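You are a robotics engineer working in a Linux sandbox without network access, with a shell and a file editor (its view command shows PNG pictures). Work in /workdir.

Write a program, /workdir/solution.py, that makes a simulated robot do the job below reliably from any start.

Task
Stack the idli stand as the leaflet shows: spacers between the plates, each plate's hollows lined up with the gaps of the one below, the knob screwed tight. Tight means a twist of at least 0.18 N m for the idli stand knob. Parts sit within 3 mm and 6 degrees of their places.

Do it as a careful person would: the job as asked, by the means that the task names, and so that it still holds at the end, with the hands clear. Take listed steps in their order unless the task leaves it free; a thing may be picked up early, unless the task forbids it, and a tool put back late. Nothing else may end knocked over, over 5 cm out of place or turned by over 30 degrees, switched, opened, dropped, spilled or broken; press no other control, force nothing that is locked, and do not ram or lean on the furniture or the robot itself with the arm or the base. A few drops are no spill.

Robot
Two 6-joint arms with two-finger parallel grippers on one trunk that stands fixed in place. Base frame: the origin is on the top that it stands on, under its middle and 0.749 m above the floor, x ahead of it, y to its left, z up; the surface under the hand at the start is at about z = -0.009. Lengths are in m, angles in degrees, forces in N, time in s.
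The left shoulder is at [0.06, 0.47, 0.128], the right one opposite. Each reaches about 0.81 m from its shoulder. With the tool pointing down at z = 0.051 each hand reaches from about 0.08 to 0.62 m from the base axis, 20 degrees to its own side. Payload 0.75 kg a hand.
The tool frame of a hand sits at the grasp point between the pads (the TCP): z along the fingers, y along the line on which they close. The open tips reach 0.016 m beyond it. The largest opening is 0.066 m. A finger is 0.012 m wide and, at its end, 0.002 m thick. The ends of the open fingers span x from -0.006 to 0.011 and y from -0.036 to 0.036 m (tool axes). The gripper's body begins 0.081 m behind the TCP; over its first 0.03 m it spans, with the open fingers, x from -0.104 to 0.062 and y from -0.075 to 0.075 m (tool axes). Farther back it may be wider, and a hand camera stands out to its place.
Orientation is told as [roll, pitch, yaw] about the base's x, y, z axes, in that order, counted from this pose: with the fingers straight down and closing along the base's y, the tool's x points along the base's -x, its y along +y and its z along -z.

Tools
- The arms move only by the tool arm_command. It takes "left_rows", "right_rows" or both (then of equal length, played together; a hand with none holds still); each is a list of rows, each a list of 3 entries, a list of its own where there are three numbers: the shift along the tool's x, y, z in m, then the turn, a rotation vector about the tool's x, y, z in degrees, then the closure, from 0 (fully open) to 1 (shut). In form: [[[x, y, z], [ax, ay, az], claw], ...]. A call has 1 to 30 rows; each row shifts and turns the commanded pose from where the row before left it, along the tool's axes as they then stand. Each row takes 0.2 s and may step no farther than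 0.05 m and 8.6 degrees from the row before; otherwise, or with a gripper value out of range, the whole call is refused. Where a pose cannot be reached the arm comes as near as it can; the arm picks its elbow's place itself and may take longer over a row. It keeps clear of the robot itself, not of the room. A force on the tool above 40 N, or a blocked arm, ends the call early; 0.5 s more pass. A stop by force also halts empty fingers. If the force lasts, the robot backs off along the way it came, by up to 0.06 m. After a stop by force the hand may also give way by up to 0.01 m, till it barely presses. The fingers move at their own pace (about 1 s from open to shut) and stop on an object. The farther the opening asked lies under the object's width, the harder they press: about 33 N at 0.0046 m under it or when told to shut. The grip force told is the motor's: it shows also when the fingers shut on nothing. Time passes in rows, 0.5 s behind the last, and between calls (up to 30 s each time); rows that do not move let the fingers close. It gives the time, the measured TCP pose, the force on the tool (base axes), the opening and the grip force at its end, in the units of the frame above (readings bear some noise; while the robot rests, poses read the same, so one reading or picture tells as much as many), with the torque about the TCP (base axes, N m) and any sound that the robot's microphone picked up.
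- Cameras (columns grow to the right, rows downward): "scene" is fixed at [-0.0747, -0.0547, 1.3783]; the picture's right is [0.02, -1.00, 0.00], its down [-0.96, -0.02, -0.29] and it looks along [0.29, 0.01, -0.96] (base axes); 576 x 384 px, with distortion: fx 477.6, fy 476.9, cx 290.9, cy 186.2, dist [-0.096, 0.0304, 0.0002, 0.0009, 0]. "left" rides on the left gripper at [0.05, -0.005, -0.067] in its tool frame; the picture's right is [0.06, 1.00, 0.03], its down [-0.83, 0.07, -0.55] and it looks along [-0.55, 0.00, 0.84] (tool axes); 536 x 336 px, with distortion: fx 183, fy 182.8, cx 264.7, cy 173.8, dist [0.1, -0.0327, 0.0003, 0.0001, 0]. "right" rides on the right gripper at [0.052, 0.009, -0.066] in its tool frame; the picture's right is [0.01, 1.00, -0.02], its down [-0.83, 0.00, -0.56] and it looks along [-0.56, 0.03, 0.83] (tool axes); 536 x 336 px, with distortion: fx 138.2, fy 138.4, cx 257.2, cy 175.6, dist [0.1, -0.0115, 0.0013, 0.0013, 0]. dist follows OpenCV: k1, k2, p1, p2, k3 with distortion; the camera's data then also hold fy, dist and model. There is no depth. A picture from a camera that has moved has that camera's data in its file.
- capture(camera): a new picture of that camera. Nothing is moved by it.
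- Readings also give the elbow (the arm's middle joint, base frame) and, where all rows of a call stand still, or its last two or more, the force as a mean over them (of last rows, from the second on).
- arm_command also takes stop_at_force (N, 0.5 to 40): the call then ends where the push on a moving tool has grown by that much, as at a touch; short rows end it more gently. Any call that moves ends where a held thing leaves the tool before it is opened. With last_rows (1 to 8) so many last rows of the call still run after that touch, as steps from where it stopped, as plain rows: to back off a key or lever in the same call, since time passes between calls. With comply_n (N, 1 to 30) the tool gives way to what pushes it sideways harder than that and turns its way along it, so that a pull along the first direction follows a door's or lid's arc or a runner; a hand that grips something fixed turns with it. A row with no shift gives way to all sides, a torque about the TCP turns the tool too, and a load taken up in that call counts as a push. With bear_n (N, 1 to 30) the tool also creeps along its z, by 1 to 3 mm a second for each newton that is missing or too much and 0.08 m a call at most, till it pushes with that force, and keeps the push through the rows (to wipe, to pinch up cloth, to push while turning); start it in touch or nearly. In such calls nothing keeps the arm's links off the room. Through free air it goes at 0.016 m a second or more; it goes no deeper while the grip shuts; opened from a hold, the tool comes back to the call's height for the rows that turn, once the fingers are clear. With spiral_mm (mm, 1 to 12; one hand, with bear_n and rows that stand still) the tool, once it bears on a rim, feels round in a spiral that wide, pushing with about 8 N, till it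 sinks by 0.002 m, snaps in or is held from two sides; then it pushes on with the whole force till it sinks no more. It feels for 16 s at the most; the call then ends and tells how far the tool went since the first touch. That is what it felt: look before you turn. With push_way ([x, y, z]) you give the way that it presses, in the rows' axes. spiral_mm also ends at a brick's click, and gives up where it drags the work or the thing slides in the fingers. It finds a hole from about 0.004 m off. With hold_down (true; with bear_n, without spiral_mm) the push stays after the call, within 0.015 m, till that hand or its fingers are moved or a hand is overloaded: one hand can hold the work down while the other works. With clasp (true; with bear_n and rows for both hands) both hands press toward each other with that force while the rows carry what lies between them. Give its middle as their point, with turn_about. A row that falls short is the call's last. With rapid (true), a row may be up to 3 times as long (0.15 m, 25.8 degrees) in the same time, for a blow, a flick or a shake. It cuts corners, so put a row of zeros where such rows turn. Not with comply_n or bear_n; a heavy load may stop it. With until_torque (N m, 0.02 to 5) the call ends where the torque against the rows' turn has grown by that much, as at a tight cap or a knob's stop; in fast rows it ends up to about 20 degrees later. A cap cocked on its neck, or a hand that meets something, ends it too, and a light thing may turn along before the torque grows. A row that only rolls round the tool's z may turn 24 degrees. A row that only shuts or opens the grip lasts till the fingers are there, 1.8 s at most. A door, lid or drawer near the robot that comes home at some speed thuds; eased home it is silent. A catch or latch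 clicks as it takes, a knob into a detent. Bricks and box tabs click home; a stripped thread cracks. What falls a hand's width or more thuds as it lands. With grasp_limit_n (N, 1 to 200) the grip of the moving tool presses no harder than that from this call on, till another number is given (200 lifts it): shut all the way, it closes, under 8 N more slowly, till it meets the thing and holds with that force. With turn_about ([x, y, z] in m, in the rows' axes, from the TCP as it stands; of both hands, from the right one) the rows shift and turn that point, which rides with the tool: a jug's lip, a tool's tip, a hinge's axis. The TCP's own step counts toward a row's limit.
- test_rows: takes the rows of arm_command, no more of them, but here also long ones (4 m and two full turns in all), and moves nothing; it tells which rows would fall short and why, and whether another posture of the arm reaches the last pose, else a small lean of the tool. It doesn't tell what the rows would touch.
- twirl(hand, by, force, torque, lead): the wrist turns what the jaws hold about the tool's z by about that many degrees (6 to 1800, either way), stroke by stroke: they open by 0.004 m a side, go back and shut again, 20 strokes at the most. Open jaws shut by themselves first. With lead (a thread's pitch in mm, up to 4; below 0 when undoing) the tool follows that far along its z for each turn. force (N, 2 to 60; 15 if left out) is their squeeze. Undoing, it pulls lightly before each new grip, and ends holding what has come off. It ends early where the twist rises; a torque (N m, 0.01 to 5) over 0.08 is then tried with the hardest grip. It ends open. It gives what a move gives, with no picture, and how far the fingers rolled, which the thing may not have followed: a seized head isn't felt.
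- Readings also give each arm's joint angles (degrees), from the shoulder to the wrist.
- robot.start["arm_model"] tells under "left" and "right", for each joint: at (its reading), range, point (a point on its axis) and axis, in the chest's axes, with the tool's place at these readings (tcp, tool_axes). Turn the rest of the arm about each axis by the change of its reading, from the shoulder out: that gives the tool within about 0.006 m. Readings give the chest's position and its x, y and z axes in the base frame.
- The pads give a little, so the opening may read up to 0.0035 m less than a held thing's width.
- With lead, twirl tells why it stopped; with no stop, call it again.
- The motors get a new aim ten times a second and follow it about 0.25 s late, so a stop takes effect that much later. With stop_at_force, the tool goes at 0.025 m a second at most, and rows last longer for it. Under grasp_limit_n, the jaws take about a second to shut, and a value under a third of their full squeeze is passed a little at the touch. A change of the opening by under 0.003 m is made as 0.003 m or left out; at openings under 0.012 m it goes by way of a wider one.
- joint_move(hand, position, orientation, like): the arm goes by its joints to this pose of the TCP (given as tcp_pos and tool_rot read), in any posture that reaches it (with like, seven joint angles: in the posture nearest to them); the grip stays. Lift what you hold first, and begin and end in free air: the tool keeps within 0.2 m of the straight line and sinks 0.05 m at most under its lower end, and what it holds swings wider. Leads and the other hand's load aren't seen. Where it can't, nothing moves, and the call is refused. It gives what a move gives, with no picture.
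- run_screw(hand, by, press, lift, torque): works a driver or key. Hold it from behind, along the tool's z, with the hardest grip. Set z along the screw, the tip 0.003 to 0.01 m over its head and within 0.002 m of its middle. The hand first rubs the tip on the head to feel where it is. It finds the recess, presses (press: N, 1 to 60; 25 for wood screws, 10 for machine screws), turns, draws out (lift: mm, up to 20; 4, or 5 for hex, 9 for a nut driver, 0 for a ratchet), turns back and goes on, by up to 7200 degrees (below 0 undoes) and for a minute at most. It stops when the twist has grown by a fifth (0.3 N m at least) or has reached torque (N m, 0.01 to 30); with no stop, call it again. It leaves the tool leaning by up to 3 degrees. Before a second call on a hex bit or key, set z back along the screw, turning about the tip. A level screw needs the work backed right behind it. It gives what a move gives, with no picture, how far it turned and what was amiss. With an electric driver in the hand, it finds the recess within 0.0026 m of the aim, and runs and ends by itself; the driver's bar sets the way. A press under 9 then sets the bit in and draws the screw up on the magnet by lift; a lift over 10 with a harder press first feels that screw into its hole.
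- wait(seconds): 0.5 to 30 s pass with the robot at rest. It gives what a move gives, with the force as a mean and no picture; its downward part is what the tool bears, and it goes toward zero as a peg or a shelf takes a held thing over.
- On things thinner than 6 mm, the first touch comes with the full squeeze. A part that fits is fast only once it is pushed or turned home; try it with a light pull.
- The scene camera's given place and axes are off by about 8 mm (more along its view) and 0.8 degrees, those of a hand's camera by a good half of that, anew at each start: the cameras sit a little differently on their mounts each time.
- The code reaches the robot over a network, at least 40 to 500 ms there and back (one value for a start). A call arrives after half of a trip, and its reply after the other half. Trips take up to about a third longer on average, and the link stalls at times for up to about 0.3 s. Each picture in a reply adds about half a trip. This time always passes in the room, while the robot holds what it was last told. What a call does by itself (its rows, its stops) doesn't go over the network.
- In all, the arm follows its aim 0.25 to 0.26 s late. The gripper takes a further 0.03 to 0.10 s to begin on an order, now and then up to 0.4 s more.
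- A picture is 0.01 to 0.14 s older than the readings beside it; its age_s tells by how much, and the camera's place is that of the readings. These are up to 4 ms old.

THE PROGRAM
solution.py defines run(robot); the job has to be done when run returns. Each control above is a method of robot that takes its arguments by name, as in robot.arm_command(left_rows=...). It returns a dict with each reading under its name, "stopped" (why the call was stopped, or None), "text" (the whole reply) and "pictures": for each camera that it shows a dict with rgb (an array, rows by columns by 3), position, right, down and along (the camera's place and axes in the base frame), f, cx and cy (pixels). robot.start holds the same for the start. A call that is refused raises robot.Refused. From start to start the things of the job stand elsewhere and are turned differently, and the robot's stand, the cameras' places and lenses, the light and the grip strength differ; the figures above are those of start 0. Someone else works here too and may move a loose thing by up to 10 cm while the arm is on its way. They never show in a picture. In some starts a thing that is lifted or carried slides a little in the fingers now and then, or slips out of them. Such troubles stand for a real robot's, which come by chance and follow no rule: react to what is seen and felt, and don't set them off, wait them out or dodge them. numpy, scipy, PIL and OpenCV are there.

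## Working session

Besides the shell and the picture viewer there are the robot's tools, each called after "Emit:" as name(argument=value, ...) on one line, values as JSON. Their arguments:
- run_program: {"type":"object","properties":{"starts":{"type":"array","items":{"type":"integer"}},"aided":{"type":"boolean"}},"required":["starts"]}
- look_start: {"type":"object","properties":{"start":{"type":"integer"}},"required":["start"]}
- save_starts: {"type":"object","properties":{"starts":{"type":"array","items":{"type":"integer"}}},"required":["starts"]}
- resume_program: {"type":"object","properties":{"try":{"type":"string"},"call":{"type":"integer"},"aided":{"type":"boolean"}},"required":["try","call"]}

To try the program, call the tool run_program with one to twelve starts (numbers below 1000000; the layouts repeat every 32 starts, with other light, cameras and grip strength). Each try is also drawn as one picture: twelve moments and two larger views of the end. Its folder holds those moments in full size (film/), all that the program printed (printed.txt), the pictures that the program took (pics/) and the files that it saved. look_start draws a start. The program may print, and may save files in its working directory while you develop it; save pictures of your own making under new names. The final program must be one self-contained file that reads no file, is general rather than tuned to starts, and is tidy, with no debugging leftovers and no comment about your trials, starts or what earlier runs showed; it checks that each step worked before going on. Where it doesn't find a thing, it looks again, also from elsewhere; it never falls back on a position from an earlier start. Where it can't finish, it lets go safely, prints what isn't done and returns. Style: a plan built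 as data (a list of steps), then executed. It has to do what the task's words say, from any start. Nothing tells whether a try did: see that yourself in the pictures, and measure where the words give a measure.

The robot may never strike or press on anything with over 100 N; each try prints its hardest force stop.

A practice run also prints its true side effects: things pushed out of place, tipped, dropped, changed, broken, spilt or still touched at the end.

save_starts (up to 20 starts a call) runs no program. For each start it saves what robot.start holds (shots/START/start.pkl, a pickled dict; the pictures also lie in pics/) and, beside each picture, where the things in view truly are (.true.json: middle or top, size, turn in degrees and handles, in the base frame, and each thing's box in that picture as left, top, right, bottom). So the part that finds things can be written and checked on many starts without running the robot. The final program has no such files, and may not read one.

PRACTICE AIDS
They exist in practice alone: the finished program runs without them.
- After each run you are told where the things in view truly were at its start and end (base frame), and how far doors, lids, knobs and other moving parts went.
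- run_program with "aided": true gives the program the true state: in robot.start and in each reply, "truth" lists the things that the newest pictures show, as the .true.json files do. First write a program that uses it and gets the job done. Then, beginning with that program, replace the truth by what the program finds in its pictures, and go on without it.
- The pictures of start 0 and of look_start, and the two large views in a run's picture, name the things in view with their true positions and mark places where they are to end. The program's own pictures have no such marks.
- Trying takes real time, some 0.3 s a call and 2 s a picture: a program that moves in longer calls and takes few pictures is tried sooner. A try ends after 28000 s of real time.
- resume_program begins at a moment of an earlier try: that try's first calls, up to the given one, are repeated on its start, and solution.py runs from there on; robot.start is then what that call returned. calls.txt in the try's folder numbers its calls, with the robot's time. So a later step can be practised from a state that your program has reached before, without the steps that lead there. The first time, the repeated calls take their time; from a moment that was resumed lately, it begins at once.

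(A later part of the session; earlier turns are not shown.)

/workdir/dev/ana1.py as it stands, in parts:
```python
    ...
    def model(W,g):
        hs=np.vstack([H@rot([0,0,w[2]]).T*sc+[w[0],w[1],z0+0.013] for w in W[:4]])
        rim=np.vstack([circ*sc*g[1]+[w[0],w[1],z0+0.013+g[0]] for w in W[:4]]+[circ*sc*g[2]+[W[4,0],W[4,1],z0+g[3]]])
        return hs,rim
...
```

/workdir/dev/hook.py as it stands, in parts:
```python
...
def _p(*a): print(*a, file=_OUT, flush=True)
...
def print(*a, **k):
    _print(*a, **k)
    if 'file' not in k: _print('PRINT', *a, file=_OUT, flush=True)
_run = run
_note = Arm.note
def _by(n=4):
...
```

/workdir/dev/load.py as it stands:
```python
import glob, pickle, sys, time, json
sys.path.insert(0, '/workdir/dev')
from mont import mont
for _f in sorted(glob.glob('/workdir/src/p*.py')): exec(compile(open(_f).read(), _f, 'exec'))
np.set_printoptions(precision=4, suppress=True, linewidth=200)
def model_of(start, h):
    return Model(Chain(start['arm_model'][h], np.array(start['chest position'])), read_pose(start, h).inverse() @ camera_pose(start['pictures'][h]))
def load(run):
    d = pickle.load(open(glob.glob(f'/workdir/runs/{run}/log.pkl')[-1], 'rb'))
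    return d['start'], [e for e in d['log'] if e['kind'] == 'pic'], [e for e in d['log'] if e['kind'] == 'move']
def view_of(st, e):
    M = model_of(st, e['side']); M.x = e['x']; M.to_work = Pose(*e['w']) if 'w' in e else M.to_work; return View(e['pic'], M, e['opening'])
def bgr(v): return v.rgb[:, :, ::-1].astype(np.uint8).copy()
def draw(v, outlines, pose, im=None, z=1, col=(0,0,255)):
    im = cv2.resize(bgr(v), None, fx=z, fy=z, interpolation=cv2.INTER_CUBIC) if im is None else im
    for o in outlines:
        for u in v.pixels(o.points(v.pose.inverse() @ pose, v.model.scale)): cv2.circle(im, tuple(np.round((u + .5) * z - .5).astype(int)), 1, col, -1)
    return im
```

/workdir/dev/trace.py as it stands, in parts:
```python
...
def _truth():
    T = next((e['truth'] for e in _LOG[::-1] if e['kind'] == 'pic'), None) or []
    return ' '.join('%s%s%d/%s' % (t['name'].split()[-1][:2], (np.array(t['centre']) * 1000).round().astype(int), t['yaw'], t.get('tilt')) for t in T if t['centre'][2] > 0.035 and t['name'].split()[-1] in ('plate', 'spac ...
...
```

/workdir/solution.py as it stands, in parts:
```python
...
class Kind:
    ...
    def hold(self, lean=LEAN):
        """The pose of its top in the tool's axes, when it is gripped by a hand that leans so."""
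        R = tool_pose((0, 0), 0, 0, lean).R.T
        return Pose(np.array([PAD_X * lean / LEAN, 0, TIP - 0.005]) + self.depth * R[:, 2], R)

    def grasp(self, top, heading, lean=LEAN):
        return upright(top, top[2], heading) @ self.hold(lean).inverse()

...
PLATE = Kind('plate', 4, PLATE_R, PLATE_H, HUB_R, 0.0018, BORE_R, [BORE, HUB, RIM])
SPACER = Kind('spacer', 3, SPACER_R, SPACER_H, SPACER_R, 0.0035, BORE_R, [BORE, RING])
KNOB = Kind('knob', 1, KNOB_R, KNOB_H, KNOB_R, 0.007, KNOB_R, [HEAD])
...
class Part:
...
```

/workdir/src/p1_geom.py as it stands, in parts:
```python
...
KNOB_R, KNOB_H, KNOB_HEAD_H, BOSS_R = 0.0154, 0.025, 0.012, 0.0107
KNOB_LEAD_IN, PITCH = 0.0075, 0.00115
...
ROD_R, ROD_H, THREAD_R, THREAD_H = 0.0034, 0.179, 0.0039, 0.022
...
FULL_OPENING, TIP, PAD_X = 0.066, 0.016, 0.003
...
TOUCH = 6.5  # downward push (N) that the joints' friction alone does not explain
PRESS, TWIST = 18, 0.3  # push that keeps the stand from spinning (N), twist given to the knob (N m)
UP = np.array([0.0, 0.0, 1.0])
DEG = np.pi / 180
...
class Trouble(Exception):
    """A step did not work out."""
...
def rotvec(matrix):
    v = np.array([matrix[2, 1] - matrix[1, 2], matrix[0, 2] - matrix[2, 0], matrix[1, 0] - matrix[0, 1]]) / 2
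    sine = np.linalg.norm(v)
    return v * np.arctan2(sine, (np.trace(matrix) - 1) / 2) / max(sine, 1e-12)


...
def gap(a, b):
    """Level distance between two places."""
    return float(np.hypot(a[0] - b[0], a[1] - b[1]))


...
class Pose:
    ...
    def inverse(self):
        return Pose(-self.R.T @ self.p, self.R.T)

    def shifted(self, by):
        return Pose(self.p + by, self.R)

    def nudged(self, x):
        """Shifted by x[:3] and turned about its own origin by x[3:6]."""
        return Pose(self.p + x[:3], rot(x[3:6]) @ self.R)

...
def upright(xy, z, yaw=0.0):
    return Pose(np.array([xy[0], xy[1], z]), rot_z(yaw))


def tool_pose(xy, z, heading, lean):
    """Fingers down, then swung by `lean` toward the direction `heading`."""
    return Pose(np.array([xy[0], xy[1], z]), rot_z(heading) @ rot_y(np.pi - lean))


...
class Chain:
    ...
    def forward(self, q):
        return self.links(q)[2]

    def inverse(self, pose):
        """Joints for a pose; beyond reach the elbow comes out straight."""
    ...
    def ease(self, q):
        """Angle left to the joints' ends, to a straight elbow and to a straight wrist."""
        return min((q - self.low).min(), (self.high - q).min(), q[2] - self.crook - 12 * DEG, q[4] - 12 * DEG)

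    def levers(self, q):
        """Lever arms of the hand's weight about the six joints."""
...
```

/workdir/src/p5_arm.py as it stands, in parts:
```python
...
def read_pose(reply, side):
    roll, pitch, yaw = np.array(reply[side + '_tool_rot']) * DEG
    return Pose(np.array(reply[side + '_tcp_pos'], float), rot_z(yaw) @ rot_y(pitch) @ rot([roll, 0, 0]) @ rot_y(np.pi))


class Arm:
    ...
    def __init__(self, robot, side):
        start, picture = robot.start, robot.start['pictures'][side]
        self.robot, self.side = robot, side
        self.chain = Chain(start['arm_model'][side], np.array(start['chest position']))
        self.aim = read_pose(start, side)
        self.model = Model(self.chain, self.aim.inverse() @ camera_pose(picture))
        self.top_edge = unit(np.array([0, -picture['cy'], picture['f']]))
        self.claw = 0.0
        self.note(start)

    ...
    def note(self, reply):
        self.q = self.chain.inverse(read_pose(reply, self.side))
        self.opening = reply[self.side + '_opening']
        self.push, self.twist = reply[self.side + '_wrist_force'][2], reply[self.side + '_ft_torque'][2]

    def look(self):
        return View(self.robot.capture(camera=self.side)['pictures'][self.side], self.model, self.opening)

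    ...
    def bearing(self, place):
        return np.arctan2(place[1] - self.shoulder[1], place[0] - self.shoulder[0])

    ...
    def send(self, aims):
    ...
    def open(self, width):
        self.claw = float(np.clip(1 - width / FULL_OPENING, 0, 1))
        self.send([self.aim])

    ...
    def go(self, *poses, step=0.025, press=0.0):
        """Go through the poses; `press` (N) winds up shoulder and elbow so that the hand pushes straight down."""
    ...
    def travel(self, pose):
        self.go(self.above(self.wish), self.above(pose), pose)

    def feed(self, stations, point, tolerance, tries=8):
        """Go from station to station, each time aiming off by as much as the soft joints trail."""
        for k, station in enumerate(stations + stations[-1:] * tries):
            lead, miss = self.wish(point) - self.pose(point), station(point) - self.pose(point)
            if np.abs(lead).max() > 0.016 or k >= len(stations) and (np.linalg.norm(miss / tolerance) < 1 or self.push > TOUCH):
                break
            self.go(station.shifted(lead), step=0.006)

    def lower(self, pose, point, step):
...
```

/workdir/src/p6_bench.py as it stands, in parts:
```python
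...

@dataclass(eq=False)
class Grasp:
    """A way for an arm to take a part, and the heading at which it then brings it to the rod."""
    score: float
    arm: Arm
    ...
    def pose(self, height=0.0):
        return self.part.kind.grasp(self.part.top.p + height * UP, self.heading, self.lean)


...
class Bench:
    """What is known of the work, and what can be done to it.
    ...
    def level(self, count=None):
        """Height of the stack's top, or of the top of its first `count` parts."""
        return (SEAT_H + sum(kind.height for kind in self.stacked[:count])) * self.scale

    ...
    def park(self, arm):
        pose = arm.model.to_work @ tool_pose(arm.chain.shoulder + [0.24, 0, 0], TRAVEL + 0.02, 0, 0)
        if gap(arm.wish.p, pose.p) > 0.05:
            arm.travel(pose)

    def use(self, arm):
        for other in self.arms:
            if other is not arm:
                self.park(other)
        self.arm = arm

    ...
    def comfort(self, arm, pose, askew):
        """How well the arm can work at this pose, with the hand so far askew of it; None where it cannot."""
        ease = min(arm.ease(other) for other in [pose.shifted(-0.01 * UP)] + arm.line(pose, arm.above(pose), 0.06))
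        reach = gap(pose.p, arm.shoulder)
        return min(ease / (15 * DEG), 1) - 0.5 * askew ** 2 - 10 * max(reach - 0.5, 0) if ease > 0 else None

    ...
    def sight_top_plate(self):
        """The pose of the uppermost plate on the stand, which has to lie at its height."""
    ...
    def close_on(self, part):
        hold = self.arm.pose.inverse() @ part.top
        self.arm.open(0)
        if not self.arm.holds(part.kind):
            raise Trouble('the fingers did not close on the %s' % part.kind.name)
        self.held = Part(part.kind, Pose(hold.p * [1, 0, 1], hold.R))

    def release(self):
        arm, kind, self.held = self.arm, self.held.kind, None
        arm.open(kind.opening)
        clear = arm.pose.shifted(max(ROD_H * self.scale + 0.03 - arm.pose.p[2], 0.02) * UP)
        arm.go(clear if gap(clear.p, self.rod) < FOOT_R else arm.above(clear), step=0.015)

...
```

```bash
cd /workdir && sed -n 1,98p dev/e7.py | cut -c1-210 | tail -62; cat dev/e8.py | cut -c1-210; ls runs | tr '\n' ' ' | cut -c1-900
```

```text
    rod = mp(f); top = M.floor + ROD_H * M.scale
    G = np.array([PAD_X, 0, 0.011])
    def at(xy, z, h, l):
        T = tool_pose(xy, z, h, l); return T.shifted(-T.R @ G)

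    def tr(name):
        return [(np.round(np.array(t['centre']) * 1000, 1).tolist(), t.get('yaw'), t.get('tilt')) for t in [e for e in _LOG if e['kind'] == 'pic'][-1]['truth'] if t['name'] in name + ' idli stand foot' and gap(
    def show(name): A.look(); print('TRUTH', tr(name))
    def fresh_rod():
        for e in _LOG[::-1]:
            for t in (e.get('truth') or []):
                if t['name'] == 'idli stand foot': return mp(t['centre'])
    seat = M.floor + 0.0292 * M.scale
    def fresh(t):
        for e in _LOG[::-1]:
            for u in (e.get('truth') or []):
                if u['name'] == t['name'] and gap(u['centre'], t['centre']) < 0.025: return mp(u['centre'])
        return mp(t['centre'])
    seq = [plates[2], spacers[1], plates[3], spacers[0], plates[0], spacers[2], plates[1]]
    for n, t in enumerate(seq):
        gh, hh = (0.0225, 0.024) if n % 2 == 0 else (0.010, 0.013)
        c = fresh(t); h = bearing(c) + [0.3, -0.4, -0.1, -0.7, -0.7, -0.3, -0.4][n]
        z = M.floor + gh * M.scale
        A.claw = 0.4
        A.go(at(c, 0.23, h, LEAN), at(c, z + 0.06, h, LEAN)); A.look()
        A.feed([at(c, z + d, h, LEAN) for d in (0.035, 0.025)], G, 0.003); A.look()
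        print('pick miss', A.feed([at(c, z + d, h, LEAN) for d in (0.012, 0.004, 0)], G, 0.001) * 1000); A.look()
        A.open(0); show(t['name'])
        A.go(at(c, z + 0.04, h, LEAN), step=0.01)
        A.go(at(c, 0.24, h, LEAN), at(rod, 0.24, H, LEAN)); A.look()
        z0 = top + gh
        for off in ([(3, 0), (-3, 0), (0, 3), (4, 0), (-4, 0), (0, -4), (5, 0), (0, 5), (-6.5, 0)] if 0 else []) + [(0, 0)]:
            rod = fresh_rod(); r2 = rod + (rot_z(H) @ np.r_[off, 0])[:2] / 1000
            A.go(at(r2, z0 + 0.02, H, LEAN), step=0.008); t0 = A.reply['t']
            m = A.feed([at(r2, z0 + d, H, LEAN) for d in (0.015, 0.011, 0.008, 0.006, 0.004)], G, np.array([0.0007, 0.0007, 0.003])); t1 = A.reply['t']; show(t['name'])
            m2 = A.feed([at(r2, z0 + d, H, LEAN) for d in (0.001, -0.002, -0.006, -0.012)], G, np.array([0.01, 0.01, 0.003]), 2)
            print('OFF', off, 'settle', m * 1000, t1 - t0, 'insert', m2 * 1000, A.reply['right_wrist_force']); show(t['name'])
            if off != (0, 0): A.go(at(rod, z0 + 0.035, H, LEAN), step=0.008); show(t['name'])
        m = A.feed([at(rod, z, H, LEAN) for z in np.linspace(z0 - 0.02, seat + gh + 0.001, 7 - n // 2 * 2)], G, np.array([0.003, 0.003, 0.001]), 3)
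        print('down', m * 1000, A.reply['right_wrist_force']); show(t['name'])
        A.open(0.04); show(t['name'])
        A.go(at(rod, top + 0.025, H, LEAN), step=0.015); A.look()
        side = np.array([-np.sin(H), np.cos(H)])
        for d in (-0.04, 0.04): A.go(at(rod + d * side, top + 0.025, H, LEAN)); A.look()
        A.go(at(rod, 0.23, H, LEAN))
        seat += hh * M.scale
    global VERBOSE; VERBOSE = 2
    c = fresh(knob); h = bearing(c); G = np.array([0, 0, 0.008]); gh = 0.02 * M.scale; z = M.floor + gh
    A.claw = 0.15
    A.go(at(c, 0.23, h, 0), at(c, z + 0.06, h, 0)); A.look()
    A.feed([at(c, z + d, h, 0) for d in (0.035, 0.025)], G, 0.003); A.look()
    print('pick miss', A.feed([at(c, z + d, h, 0) for d in (0.012, 0.004, 0)], G, 0.001) * 1000); A.look()
    N = 'idli plate idli stand knob'
    A.open(0); show(N)
    rod = fresh_rod(); z0 = top + gh
    A.go(at(c, 0.24, h, 0), at(rod, 0.24, H, 0)); show(N)
    m = A.feed([at(rod, z0 + d, H, 0) for d in (0.02, 0.015, 0.011, 0.008, 0.006, 0.004)], G, np.array([0.0007, 0.0007, 0.003])); show(N)
    m = A.feed([at(rod, z0 + d, H, 0) for d in (0.001, -0.002, -0.004, -0.006, -0.008)], G, np.array([0.01, 0.01, 0.003]), 0); show(N)
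    print('z0', z0, m)
    for by in (360, 1800, 1800):
        r = robot.twirl(hand='right', by=by, force=15, torque=0.25, lead=1.5); A.note(r); print(r['text'][r['text'].index('chest axes'):]); show(N)
        if 'twist' in r['text']: break
VERBOSE = 0
class Wrap:
    def __init__(s, robot, start): s._r, s.start = robot, start
    def __getattr__(s, k): return getattr(s._r, k)
def run(robot):
    st, aim, x = _pickle.loads(STATE)
    A = Arm(Wrap(robot, st), 'right'); A.model.x = x; A.aim = Pose(*aim); A.note(robot.start); A.claw = 1.0
    def rep(tag):
        r = A.reply
        print(tag, r['t'], 'q6 %.1f trail %.2f' % (A.q[5] / DEG, wrap(A.chain.inverse(A.aim)[5] - A.q[5]) / DEG), 'p', (A.pose.p * 1000).round(1), 'F', r['right_wrist_force'], 'M', r['right_ft_torque'], A.openi
    def tr():
        A.look(); print('     ', [(t['name'][-5:], np.round(np.array(t['centre']) * 1000).astype(int).tolist(), int(t.get('yaw')), t.get('tilt')) for t in _LOG[-1]['truth'] if 'plate' in t['name'] and t['centre
    def roll(by, step, sink=0.0):
        n = int(np.ceil(abs(by) / step)); a = A.aim
        A.send([a @ Pose(np.array([0, 0, sink * k / n]), rot_z(by * DEG * k / n)) for k in range(1, n + 1)])
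    rep('start'); tr()
    C = A.chain
    q0 = A.q.copy()
    def aim(q6, F):
        q = q0.copy(); q[5] = q6 * DEG
        el, wr, T = C.links(q)
        q[1] += F * gap(T.p, C.shoulder) / 265; q[2] += F * gap(T.p, el.p) / 227
        return C.forward(q)
    def ramp(a, b, n): A.send([aim(*x) for x in np.linspace(a, b, n + 1)[1:]])
    F = 15; q6 = 0
    for stroke in range(9):
        A.open(0.045); ramp((q6, 0), (-130, 0), 40); rep('back'); A.open(0); rep('shut'); q6 = -130
        ramp((q6, 0), (q6, F), 5); rep('press'); tr()
        for k in range(26):
            ramp((q6, F), (q6 + 10, F), 2); q6 += 10
            hard = abs(A.reply['right_ft_torque'][2]) > 0.2
            if k % 8 == 0 or hard: rep('turn'); tr()
            if hard: break
        if hard: break
        ramp((q6, F), (q6, 0), 3); rep('relax')
    for k in range(40):
        ramp((q6, F), (q6 + 1, F), 1); q6 += 1; rep('fine')
        if k % 2: tr()
003_start11 004_start0 005_start1 006_start1 006_start14 006_start9 007_start9 008_start14 008_start9 009_start9 010_start18 010_start8 011_start18 011_start29 011_start8 012_start18 013_start18 014_start18 015_start32 015_start33 015_start34 015_start35 015_start36 015_start37 015_start38 015_start39 015_start40 015_start41 015_start42 015_start43 016_start35 016_start50 017_start50 018_start50 019_start35 019_start38 019_start50 
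```

```bash
cd /workdir && python - <<'E'
p='/workdir/src/p1_geom.py'; s=open(p).read()
s=s.replace("q[2] - self.crook - 12 * DEG","q[2] - self.crook - 20 * DEG")
open(p,'w').write(s)
p='/workdir/src/p5_arm.py'; s=open(p).read()
s=s.replace('''            if np.abs(lead).max() > 0.016 or k >= len(stations) and (np.linalg.norm(miss / tolerance) < 1 or self.push > TOUCH):
                break
            self.go(station.shifted(lead), step=0.006)
''','''            if k >= len(stations) and (np.linalg.norm(miss / tolerance) < 1 or self.push > TOUCH):
                break
            self.go(station.shifted(np.clip(lead, -0.012, 0.012)), step=0.006)
''')
open(p,'w').write(s)
p='/workdir/src/p6_bench.py'; s=open(p).read()
s=s.replace("[pose.shifted(-0.01 * UP)] + arm.line","[pose.shifted(z * UP) for z in (-0.01, 0.045)] + arm.line")
s=s.replace('''

def run(robot):''','''
    def tighten(self):
        """Screw the knob down stroke by stroke, pressing on it so that the stand does not spin."""
        self.use(min(self.arms, key=lambda arm: gap(arm.shoulder, self.rod)))
        self.sight_top_plate()
        arm, point, middle = self.arm, KNOB.hold(0).p, self.arm.bearing(self.rod)
        knob = Part(KNOB, upright(self.rod, (ROD_H + KNOB_H) * self.scale - KNOB_LEAD_IN))

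        def over(turn, height=0.0):
            return KNOB.grasp(knob.top.p + height * UP, middle - turn * DEG, 0)

        arm.claw = 1 - KNOB.opening / FULL_OPENING
        arm.travel(over(0, 0.025))
        turn, twists = 0, []
        for _ in range(STROKES):
            arm.go(*(over(angle) for angle in np.linspace(turn, -SWEEP, 4)))
            turn = -SWEEP
            arm.feed([over(turn)], point, [0.001, 0.001, 0.002], tries=4)
            self.close_on(knob)
            arm.go(*[over(turn)] * 3, press=PRESS)
            while turn < SWEEP and not (twists and arm.twist - np.median(twists) > TWIST):
                by = 8 if twists and arm.twist - np.median(twists) > 0.06 else 24
                turn += by
                knob.top.p[2] = max(knob.top.p[2] - PITCH * by / 360, self.level())
                arm.go(over(turn), press=PRESS)
                twists.append(arm.twist)
                self.watch(by)
            tight = arm.twist - np.median(twists) > TWIST
            arm.go(over(turn))
            if tight:
                return self.release()
            self.held = None
            arm.open(KNOB.opening)
        raise Trouble('the knob does not get tight')


def run(robot):''')
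s=s.replace("\n\n@dataclass(eq=False)\nclass Grasp","SWEEP, STROKES = 132, 16  # how far the wrist turns to either side in a stroke (degrees), and how often at most\n\n\n@dataclass(eq=False)\nclass Grasp")
open(p,'w').write(s)
E
cat > dev/mkres.py <<'E'
# mkres.py RUN N body.py : experiment that resumes from stateN.pkl
import sys,pickle,base64,zlib,os
st=pickle.load(open(f'/workdir/runs/{sys.argv[1]}/state{sys.argv[2]}.pkl','rb'))
for p in st['start']['pictures'].values(): p['rgb']=None
src=open('/workdir/dev/hook.py').read().replace('_run = run\n','')
open('/workdir/solution.py','w').write(''.join(open('/workdir/src/'+f).read() for f in sorted(os.listdir('/workdir/src')) if f.endswith('.py'))+src+open('/workdir/dev/trace.py').read()+f'''
import base64, zlib
_S = _pickle.loads(zlib.decompress(base64.b64decode({base64.b64encode(zlib.compress(pickle.dumps(st)))!r})))
class _Wrap:
    def __init__(s, robot, start): s._r, s.start = robot, start
    def __getattr__(s, k): return getattr(s._r, k)
def _run(robot):
    b = Bench(_Wrap(robot, _S['start'])); K = {{k.name: k for k in (PLATE, SPACER, KNOB)}}
    vars(b).update(_S['other']); b.stacked = [K[n] for n in _S['stacked']]; b.loose = [Part(K[n], Pose(p, R)) for n, p, R in _S['loose']]
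    for a, d in zip(b.arms, _S['arms']):
        a.model.x, a.model.to_work, a.aim, a.claw = d['x'], Pose(*d['w']), Pose(*d['aim']), d['claw']; a.note(robot.wait(seconds=0.5))
        if a.side == _S['side']: b.arm = a
    experiment(b, robot)
'''+open(sys.argv[3]).read())
E
cat > dev/x1.py <<'E'
def experiment(b, robot):
    n = [0]
    def watch(by):
        n[0] += 1
        if by < 24 or n[0] % 11 == 0 or b.arm.twist > 0.17:
            b.arm.look(); _p('W', n[0], by, 'q5 %.0f' % (b.arm.q[5] / DEG), b.arm.twist, b.arm.push, (b.arm.pose.p * 1000).round(1), _truth())
    b.watch = watch
    b.tighten(); b.sight_top_plate()
    a = b.arm; b.park(a); _p('aim', a.aim.p, a.chain.forward(a.q).p)
    r = robot.joint_move(hand=a.side, position=[0.3, a.chain.shoulder[1], 0.29], orientation=[0, 0, 0]); _p(r['text'][-420:]); a.note(r)
    a.aim = tool_pose([0.3, a.chain.shoulder[1]], 0.29, 0, 0)
    for dz in (0.03, -0.03, 0.03): a.send([a.aim.shifted(np.array([dz, dz, dz]) * 0.9)])
E
python dev/mkres.py 019_start35 8 dev/x1.py; python -m pyflakes solution.py; tail -2 runs/019_start35/calls.txt
```

```text
456 612.4 s arm_command
457 612.7 s capture
python3.13: No module named pyflakes
```

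Emit:
resume_program(try="019_start35", call=457, aided=true)

```text
start 35: the program ran to its end; ended at 617 s after 4 calls; force stops 0; side effects: none; picture: runs/020_start35/film.png
truly, at the start (base frame, m): idli plate middle [0.277, 0.268, 0.023], turned -14.0 degrees; steel spacer middle [0.253, 0.139, 0.018], turned 130.0 degrees; idli plate middle [0.448, -0.163, 0.023], turned 147.0 degrees; steel spacer middle [0.235, 0.048, 0.018], turned -125.0 degrees; idli plate middle [0.401, 0.132, 0.023], turned 76.0 degrees; steel spacer middle [0.242, -0.146, 0.018], turned 44.0 degrees; idli plate middle [0.305, -0.322, 0.023], turned -59.0 degrees; idli stand knob middle [0.276, -0.207, 0.024], turned 79.0 degrees; idli stand foot middle [0.323, -0.023, 0.1], turned -84.0 degrees; blue work board middle [0.361, -0.02, 0.009], turned -84.0 degrees; idli stand leaflet middle [0.634, 0.007, 0.132], turned -84.0 degrees
truly, at the end (base frame, m): idli plate middle [0.322, -0.023, 0.164], turned -41.0 degrees; steel spacer middle [0.323, -0.024, 0.145], turned 162.0 degrees; idli plate middle [0.323, -0.024, 0.052], turned -174.0 degrees; steel spacer middle [0.323, -0.024, 0.108], turned -151.0 degrees; idli plate middle [0.323, -0.024, 0.127], turned 95.0 degrees; steel spacer middle [0.323, -0.024, 0.071], turned 74.0 degrees; idli plate middle [0.323, -0.024, 0.089], turned -39.0 degrees; idli stand knob middle [0.323, -0.024, 0.194], turned 119.0 degrees; idli stand foot middle [0.323, -0.024, 0.1], turned -84.0 degrees; blue work board middle [0.361, -0.02, 0.009], turned -84.0 degrees; idli stand leaflet middle [0.634, 0.007, 0.132], turned -84.0 degrees
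't', _T[0])
    ~~~~~~~~~~~~^^^^^^^^^^^^^^^^^^^^^^^^^^^^^^^^^^^^^^^^^^^^^^^^^^^^^^
AttributeError: Can't get local object 'experiment.<locals>.watch'
```

```bash
cd /workdir && sed -i 's/b.watch = watch/Bench.watch = staticmethod(watch)/' dev/x1.py && python dev/mkres.py 019_start35 8 dev/x1.py
```

```text
(no output)
```

Emit:
resume_program(try="019_start35", call=457, aided=true)

```text
start 35: the program ran to its end; ended at 895 s after 189 calls; force stops 0; side effects: none; picture: runs/021_start35/film.png
truly, at the start (base frame, m): idli plate middle [0.277, 0.268, 0.023], turned -14.0 degrees; steel spacer middle [0.253, 0.139, 0.018], turned 130.0 degrees; idli plate middle [0.448, -0.163, 0.023], turned 147.0 degrees; steel spacer middle [0.235, 0.048, 0.018], turned -125.0 degrees; idli plate middle [0.401, 0.132, 0.023], turned 76.0 degrees; steel spacer middle [0.242, -0.146, 0.018], turned 44.0 degrees; idli plate middle [0.305, -0.322, 0.023], turned -59.0 degrees; idli stand knob middle [0.276, -0.207, 0.024], turned 79.0 degrees; idli stand foot middle [0.323, -0.023, 0.1], turned -84.0 degrees; blue work board middle [0.361, -0.02, 0.009], turned -84.0 degrees; idli stand leaflet middle [0.634, 0.007, 0.132], turned -84.0 degrees
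truly, at the end (base frame, m): idli plate middle [0.322, -0.026, 0.164], turned -43.0 degrees; idli plate middle [0.322, -0.026, 0.052], turned -176.0 degrees; idli plate middle [0.322, -0.026, 0.126], turned 93.0 degrees; idli plate middle [0.322, -0.026, 0.089], turned -41.0 degrees; idli stand knob middle [0.322, -0.025, 0.188], turned -13.0 degrees; green checked napkin middle [0.311, -0.631, 0.018], its own corners [[0.422, -0.646, 0.0], [0.392, -0.548, 0.0], [0.22, -0.631, 0.0], [0.339, -0.744, 0.003]], 29% lying open
```

```bash
cd /workdir && d=$(ls -d runs/*_start35 | tail -1); grep "^W\|TROUBLE" $d/trace.txt | sed 's/\[3[0-9][0-9] -[0-9]* /[/g' | cut -c1-200; grep -n "close_on\|tighten/open" $d/trace.txt | cut -c1-150 | head -8; tail -16 $d/trace.txt | cut -c1-200
```

```text
W 11 24 q5 130 0.12 20.2 [ -1.6  -2.5 200.7] pl[164]-41/0 pl[ 52]-175/0 pl[126]95/0 pl[ 89]-39/0 kn[193]-145/0 fo[100]-85/0
W 22 24 q5 130 0.13 13.2 [ -2.3  -1.4 196.5] pl[164]-41/0 pl[ 52]-175/0 pl[127]95/0 pl[ 89]-39/0 kn[192]-50/0 fo[100]-85/0
W 33 24 q5 130 0.17 14.7 [ -2.6  -1.7 196.1] pl[164]-41/0 pl[ 52]-175/0 pl[127]95/0 pl[ 89]-39/0 kn[192]48/0 fo[100]-85/0
W 44 24 q5 130 0.09 12.8 [ -1.8  -2.5 188.1] pl[164]-41/0 pl[ 52]-175/0 pl[126]95/0 pl[ 89]-39/0 kn[191]145/0 fo[100]-85/0
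W 55 24 q5 130 0.15 22.7 [ -2.1  -3.  203.9] pl[164]-41/0 pl[ 52]-175/0 pl[126]95/0 pl[ 89]-39/0 kn[190]-117/0 fo[100]-85/0
W 66 24 q5 130 0.11 14.9 [ -2.  -3. 196.] pl[164]-41/0 pl[ 52]-175/0 pl[126]95/0 pl[ 89]-39/0 kn[189]-22/0 fo[100]-85/0
W 74 24 q5 58 0.18 18.4 [ -2.9  -2.2 193.1] pl[164]-41/0 pl[ 52]-175/0 pl[126]95/0 pl[ 89]-40/0 kn[188]147/0 fo[100]-85/0
W 75 8 q5 66 0.11 9.5 [ -2.9  -2.  193.1] pl[164]-41/0 pl[ 52]-175/0 pl[126]95/0 pl[ 89]-40/0 kn[188]139/0 fo[100]-85/0
W 77 24 q5 114 0.12 12.6 [ -2.7  -1.8 192.8] pl[164]-41/0 pl[ 52]-175/0 pl[127]95/0 pl[ 89]-40/0 kn[188]91/0 fo[100]-85/0
W 81 24 q5 -62 0.37 15.3 [ -1.9  -3.  194.1] pl[164]-42/0 pl[ 52]-175/0 pl[126]94/0 pl[ 89]-40/0 kn[188]-5/0 fo[100]-85/0
W 82 8 q5 -55 0.43 10.3 [ -2.   -2.9 194.1] pl[164]-42/0 pl[ 52]-175/0 pl[126]94/0 pl[ 89]-40/0 kn[188]-12/0 fo[100]-85/0
19:      m r tighten/close_on/open 631.0 [ -0.7  -0.5 202.8] lead [-0.2  3.4 -0.8] F [4.3, 5.3, 4.1] M -0.11 op 0.0307   
35:      m r experiment/tighten/open 650.7 [ -1.8  -2.5 200.8] lead [ 0.1  1.8 -3.1] F [0.0, -0.5, -0.3] M 0.02 op 0.0467   
40:      m r tighten/close_on/open 662.2 [ -0.4  -0.3 198.7] lead [-0.4  4.2 -3.3] F [-3.7, -7.4, -0.4] M -0.08 op 0.0314   
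56:      m r experiment/tighten/open 682.2 [ -3.2  -2.2 196.7] lead [1.4 1.5 0.2] F [0.9, 0.8, -0.2] M -0.02 op 0.047   
64:      m r tighten/close_on/open 696.9 [ -0.8  -0.5 197.7] lead [ 1.   3.6 -3.9] F [2.3, 4.2, 2.4] M -0.12 op 0.0314   
80:      m r experiment/tighten/open 716.9 [ -2.7  -1.8 196.2] lead [ 1.   1.1 -0.1] F [0.9, 1.3, 1.0] M -0.01 op 0.0464   
88:      m r tighten/close_on/open 731.7 [ -1.8  -1.4 189.9] lead [2.3 2.  4.5] F [4.5, 8.4, 1.7] M -0.02 op 0.031   
104:      m r experiment/tighten/open 752.0 [ -1.7  -2.3 188.2] lead [-0.   1.6  7. ] F [0.6, 1.9, 1.7] M 0.03 op 0.047   
aim [ 0.2994 -0.47    0.2809] [ 0.3    -0.4739  0.2838]
 [0.0031, 0.469, 0.429]
right_tcp_pos: [0.2984, -0.4704, 0.2839]
right_tool_rot: [0.1, 1.2, 0.2]
right_wrist_force: [-3.6, -0.7, -3.7]
right_ft_torque: [0.06, -0.04, 0.12]
right_opening: 0.0659
right_gripper_force: 0.1
right_joint angles: [-0.2, -21.1, 0.0, 100.7, 0.1, 101.7, -0.5]
right_elbow: [0.008, -0.4702, 0.4289]
chest position: [0.0, -0.0, 0.1281]
chest axes: [[1.0, 0.0, 0.0], [0.0, 1.0, 0.0], [0.0, 0.0, 1.0]]
      m r <module>/run/exper 892.5 [ -69.6 -442.1  273. ] lead [ 1.1  0.3 -3. ] F [-3.6, -0.7, -3.7] M 0.12 op 0.0659   
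      m r <module>/run/experiment 893.5 [ -40.6 -417.6  299.5] lead [2.  0.1 6.6] F [-4.1, -1.1, -4.3] M 0.06 op 0.0659   
      m r <module>/run/experiment 894.4 [ -65.4 -442.5  277.1] lead [-2.6  0.7  2. ] F [3.9, 0.8, 3.2] M -0.1 op 0.0659   
      m r <module>/run/experiment 895.4 [ -41.3 -420.7  298.9] lead [2.7 3.2 7.2] F [-4.1, -0.4, -3.4] M 0.08 op 0.0659   
```

```bash
cd /workdir && cat > /tmp/a.py <<'E'
exec(open('/workdir/dev/load.py').read())
for run,h in (('019_start35','left'),('019_start35','right'),('019_start38','right'),('019_start50','right')):
    st,P,M=load(run); c=model_of(st,h).chain
    Q=[];A=[];T=[];Lv=[]
    for m in M[2:]:
      if m['side']==h and not m['r']['stopped'] and m['r'][h+'_opening']>0.033:
        q=c.inverse(read_pose(m['r'],h))
        if q[2]<40*DEG or q[4]<20*DEG: continue
        p0=c.forward(q); J=np.array([np.r_[(c.forward(q+1e-5*e).p-p0.p),rotvec(c.forward(q+1e-5*e).R@p0.R.T)]/1e-5 for e in np.eye(6)])
        T.append(-J@np.r_[m['r'][h+'_wrist_force'],m['r'][h+'_ft_torque']]); Q.append(q); A.append(Pose(*m['aim'])); Lv.append(c.levers(q))
    Q,T,Lv=map(np.array,(Q,T,Lv)); a0=read_pose(st,h)
    def res(x):
        D=a0.nudged(x[:6])@a0.inverse()
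        L=np.array([c.inverse(D@a) for a in A])-Q
        return ((L-T*x[6:12]-Lv*x[12:18])/DEG)
    for name,free in (('K',range(6,12)),('K+g',range(6,18)),('K+D',range(12)),('all',range(18))):
        free=list(free)
        def f(y):
            x=np.zeros(18); x[free]=y; return x
        r=least_squares(lambda y:np.r_[res(f(y)).ravel(),y*0.1],np.zeros(len(free))); x=f(r.x)
        print(run[-2:],h[0],len(Q),name,'rms',res(x).std(0).round(2),'D',(x[:3]*1000).round(1),(x[3:6]/DEG).round(2),'K',(1/x[6:12]).round(0),'g',x[13:17].round(3))
    print('   start',st[h+'_tool_rot'],st[h+'_wrist_force'])
E
python /tmp/a.py
```

```text
35 l 78 K rms [0.33 0.64 0.39 0.56 0.31 0.5 ] D [0. 0. 0.] [0. 0. 0.] K [ 235.  198.  217.  221. -467.   12.] g [0. 0. 0. 0.]
35 l 78 K+g rms [0.33 0.61 0.39 0.5  0.28 0.5 ] D [0. 0. 0.] [0. 0. 0.] K [  235.   147.   201.  -110. -1939.    12.] g [-0.008 -0.003  0.159 -0.066]
35 l 78 K+D rms [0.28 0.66 0.38 0.49 0.3  0.47] D [-0.2 -0.   2. ] [-0.3  -0.1  -0.01] K [  220.   308.   245. -1138.  -476.    12.] g [0. 0. 0. 0.]
35 l 78 all rms [0.27 0.51 0.39 0.34 0.3  0.44] D [-1.1  0.9  8.3] [-0.95 -0.59 -0.06] K [  218.   196.   208.   -84. -1101.    14.] g [-0.044 -0.013  0.025 -0.014]
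   start [1.1, 0.9, -0.3] [0.0, -0.8, 0.6]
35 r 72 K rms [0.3  0.48 0.59 0.43 0.38 0.53] D [0. 0. 0.] [0. 0. 0.] K [ 140.  152. 1165.   96.  604.   14.] g [0. 0. 0. 0.]
35 r 72 K+g rms [0.3  0.48 0.56 0.44 0.39 0.53] D [0. 0. 0.] [0. 0. 0.] K [ 140.  189.  379. 1716.  482.   14.] g [ 0.008 -0.017  0.098 -0.024]
35 r 72 K+D rms [0.27 0.48 0.55 0.34 0.33 0.42] D [-0.4 -1.2  2.1] [0.44 0.04 0.17] K [149. 216. 634. 126. 770.  18.] g [0. 0. 0. 0.]
35 r 72 all rms [0.28 0.45 0.54 0.28 0.33 0.43] D [-1.  -1.7  4.7] [ 0.71 -0.2   0.17] K [141. 188. 430. 182. 413.  14.] g [-0.02  -0.008 -0.057 -0.063]
   start [-1.0, 0.8, 0.5] [-0.2, 0.3, -0.2]
38 r 76 K rms [0.28 0.42 0.22 0.51 0.29 0.47] D [0. 0. 0.] [0. 0. 0.] K [ 920.  672.  227.   27. -919. -193.] g [0. 0. 0. 0.]
38 r 76 K+g rms [0.28 0.41 0.2  0.5  0.29 0.47] D [0. 0. 0.] [0. 0. 0.] K [ 920.  340.  195.  107. -957. -193.] g [-0.01  -0.012  0.249 -0.006]
38 r 76 K+D rms [0.21 0.41 0.2  0.29 0.25 0.3 ] D [-0.3  0.8  2.8] [-0.34 -0.66  0.08] K [ 160.  402.  223.  188. -530.   17.] g [0. 0. 0. 0.]
38 r 76 all rms [0.21 0.39 0.17 0.21 0.22 0.31] D [-0.3  0.8  5.8] [ 0.08 -1.04  0.1 ] K [ 134.  308.  186. -249. -479.   16.] g [-0.023 -0.024 -0.01  -0.043]
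   start [-0.2, 1.1, 0.1] [0.8, 0.5, 0.6]
50 r 80 K rms [0.29 0.37 0.28 0.42 0.25 0.37] D [0. 0. 0.] [0. 0. 0.] K [ 216. 1415.  242.  129.  932.   19.] g [0. 0. 0. 0.]
50 r 80 K+g rms [0.29 0.35 0.28 0.28 0.26 0.37] D [0. 0. 0.] [0. 0. 0.] K [ 216.  453.  239. 1663.  930.   19.] g [-0.01  -0.002  0.19  -0.022]
50 r 80 K+D rms [0.28 0.37 0.27 0.27 0.23 0.32] D [-0.   0.3  0.4] [ 0.09 -0.3   0.05] K [ 190.  804.  254.  463. 1086.   15.] g [0. 0. 0. 0.]
50 r 80 all rms [0.28 0.34 0.25 0.21 0.22 0.31] D [-0.7 -0.5  2.8] [ 0.45 -0.55  0.07] K [ 171.  419.  231. -427. 2442.   14.] g [-0.023 -0.015  0.001 -0.037]
   start [-0.7, 0.9, 0.1] [0.7, 0.3, 1.1]
```

```bash
cd /workdir && d=runs/021_start35; grep "^      m" $d/trace.txt | sed -n '6,14p;23,31p;41,52p;62,72p' | sed 's/^ *m r //; s/experiment\///; s/tighten\///' | cut -c1-130
```

```text
travel/go 619.5 [ -2.9  -3.3 227.7] lead [ 1.1  2.6 -4. ] F [-6.1, -11.2, -5.1] M 0.08 op 0.0464   
go 624.3 [ -3.   -2.8 192. ] lead [1.3 2.1 6.6] F [-2.2, -3.6, -3.6] M -0.09 op 0.0464   
feed/go 625.5 [ -2.6  -2.5 207.4] lead [ 2.2  4.  -2.2] F [-6.5, -10.5, -5.9] M -0.11 op 0.0464   
feed/go 626.7 [ -0.8   0.2 201. ] lead [ 1.3  3.1 -4.6] F [2.1, 4.1, 3.4] M -0.11 op 0.0464   
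feed/go 627.6 [ -0.7   0.1 189.9] lead [0.3 2.3 4.1] F [5.8, 10.4, 4.0] M -0.1 op 0.0464   
feed/go 628.8 [ -2.2  -1.9 199.3] lead [0.8 3.6 3.4] F [-4.5, -7.0, -5.0] M -0.07 op 0.0464   
feed/go 629.8 [ -1.6  -1.1 202.9] lead [ 0.8  4.  -0.9] F [-7.6, -11.5, -5.4] M -0.05 op 0.0464   
close_on/open 631.0 [ -0.7  -0.5 202.8] lead [-0.2  3.4 -0.8] F [4.3, 5.3, 4.1] M -0.11 op 0.0307   
go 632.5 [ -0.9  -1.1 202.5] lead [ -1.1   0.  -28.6] F [3.7, 7.0, 24.3] M -0.07 op 0.0307   
go 644.9 [ -1.4  -2.4 201. ] lead [ -0.6   1.3 -27.8] F [-2.4, -3.7, 14.3] M 0.15 op 0.0307   
go 646.3 [ -1.6  -2.4 200.9] lead [ -0.5   1.3 -27.7] F [-0.5, 0.0, 16.3] M 0.13 op 0.0307   
go 647.8 [ -1.6  -2.5 200.7] lead [ -0.5   1.3 -27.7] F [1.5, 2.7, 20.2] M 0.12 op 0.0307   
go 649.2 [ -1.8  -2.5 200.8] lead [ 0.1  1.8 -3.1] F [-3.4, -6.9, 0.9] M 0.09 op 0.0307   
open 650.7 [ -1.8  -2.5 200.8] lead [ 0.1  1.8 -3.1] F [0.0, -0.5, -0.3] M 0.02 op 0.0467   
go 657.5 [ -3.6  -3.8 199.9] lead [ 1.9  3.1 -2.2] F [-1.8, -5.9, -2.2] M -0.09 op 0.0467   
go 659.0 [ -2.5  -3.6 200. ] lead [ 0.8  2.9 -2.2] F [-2.1, -2.6, -0.3] M -0.08 op 0.0467   
feed/go 660.0 [ -1.9  -2.4 197.9] lead [ 0.9  4.6 -2.4] F [-6.0, -12.0, -4.8] M -0.02 op 0.0467   
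feed/go 661.0 [ -1.3  -0.5 198.6] lead [ 0.5  4.4 -3.2] F [-6.7, -11.0, -5.4] M -0.03 op 0.0467   
go 675.4 [ -3.   -2.2 197. ] lead [  0.9   1.1 -24.5] F [-1.2, -3.7, 13.0] M 0.11 op 0.031   
go 676.8 [ -3.   -2.  196.9] lead [  0.9   0.8 -24.5] F [4.6, 7.1, 19.3] M 0.12 op 0.031   
go 678.2 [ -2.7  -1.5 196.8] lead [  0.6   0.3 -24.5] F [2.1, 3.1, 15.2] M 0.15 op 0.031   
go 679.6 [ -2.3  -1.4 196.5] lead [  0.1   0.2 -24.3] F [0.4, -1.0, 13.2] M 0.13 op 0.031   
go 681.0 [ -2.4  -1.4 196.7] lead [0.7 0.7 0.2] F [-0.1, -0.7, 0.5] M 0.03 op 0.031   
open 682.2 [ -3.2  -2.2 196.7] lead [1.4 1.5 0.2] F [0.9, 0.8, -0.2] M -0.02 op 0.047   
go 689.0 [ -2.3  -2.3 198.8] lead [ 0.6  1.6 -1.8] F [1.8, 5.0, 2.5] M -0.12 op 0.047   
go 690.5 [ -2.6  -2.5 194.4] lead [0.9 1.8 2.5] F [-1.4, -2.1, -2.3] M -0.06 op 0.047   
feed/go 691.5 [ -2.5  -2.4 202.6] lead [ 1.6  3.5 -3.2] F [-7.3, -11.1, -5.6] M -0.04 op 0.047   
feed/go 692.5 [ -0.9  -0.1 199. ] lead [ 0.8  2.9 -5.2] F [2.6, 2.6, 3.1] M -0.05 op 0.047   
feed/go 693.4 [ -1.6  -0.1 189. ] lead [0.7 2.3 2.7] F [6.0, 9.7, 3.7] M -0.03 op 0.047   
feed/go 694.6 [ -2.9  -2.  202.7] lead [ 1.9  3.7 -3.1] F [-7.1, -10.7, -5.9] M -0.02 op 0.047   
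go 708.0 [ -2.8  -2.7 196.4] lead [  0.6   1.5 -24.7] F [4.9, 6.9, 19.0] M 0.13 op 0.0314   
go 709.4 [ -3.   -2.3 196.3] lead [  0.9   1.1 -24.7] F [0.9, 1.9, 14.1] M 0.09 op 0.0314   
go 710.9 [ -2.9  -1.9 196.2] lead [  0.7   0.6 -24.7] F [-0.3, -0.3, 13.8] M 0.1 op 0.0314   
go 712.2 [ -2.8  -1.7 196.2] lead [  0.6   0.5 -24.7] F [4.9, 8.4, 18.3] M 0.12 op 0.0314   
go 713.6 [ -2.6  -1.7 196.1] lead [  0.4   0.5 -24.8] F [2.4, 3.3, 14.7] M 0.17 op 0.0314   
go 715.0 [ -2.8  -1.9 196.2] lead [ 1.1  1.2 -0.1] F [5.2, 7.7, 4.6] M 0.09 op 0.0314   
open 716.9 [ -2.7  -1.8 196.2] lead [ 1.   1.1 -0.1] F [0.9, 1.3, 1.0] M -0.01 op 0.0464   
go 723.7 [ -3.5  -2.8 196.3] lead [ 1.8  2.2 -0.2] F [-2.1, -1.1, -1.3] M -0.04 op 0.0464   
go 725.3 [ -3.9  -3.3 196.5] lead [ 2.1  2.6 -0.4] F [-3.0, -5.1, -2.4] M -0.09 op 0.0464   
feed/go 726.2 [ -2.9  -2.1 199.6] lead [ 3.4  4.1 -4. ] F [-7.7, -11.1, -6.9] M -0.09 op 0.0464   
feed/go 727.2 [ -2.   -0.5 198.1] lead [ 3.6  3.9 -6. ] F [-5.2, -8.1, -3.6] M -0.07 op 0.0464   
```

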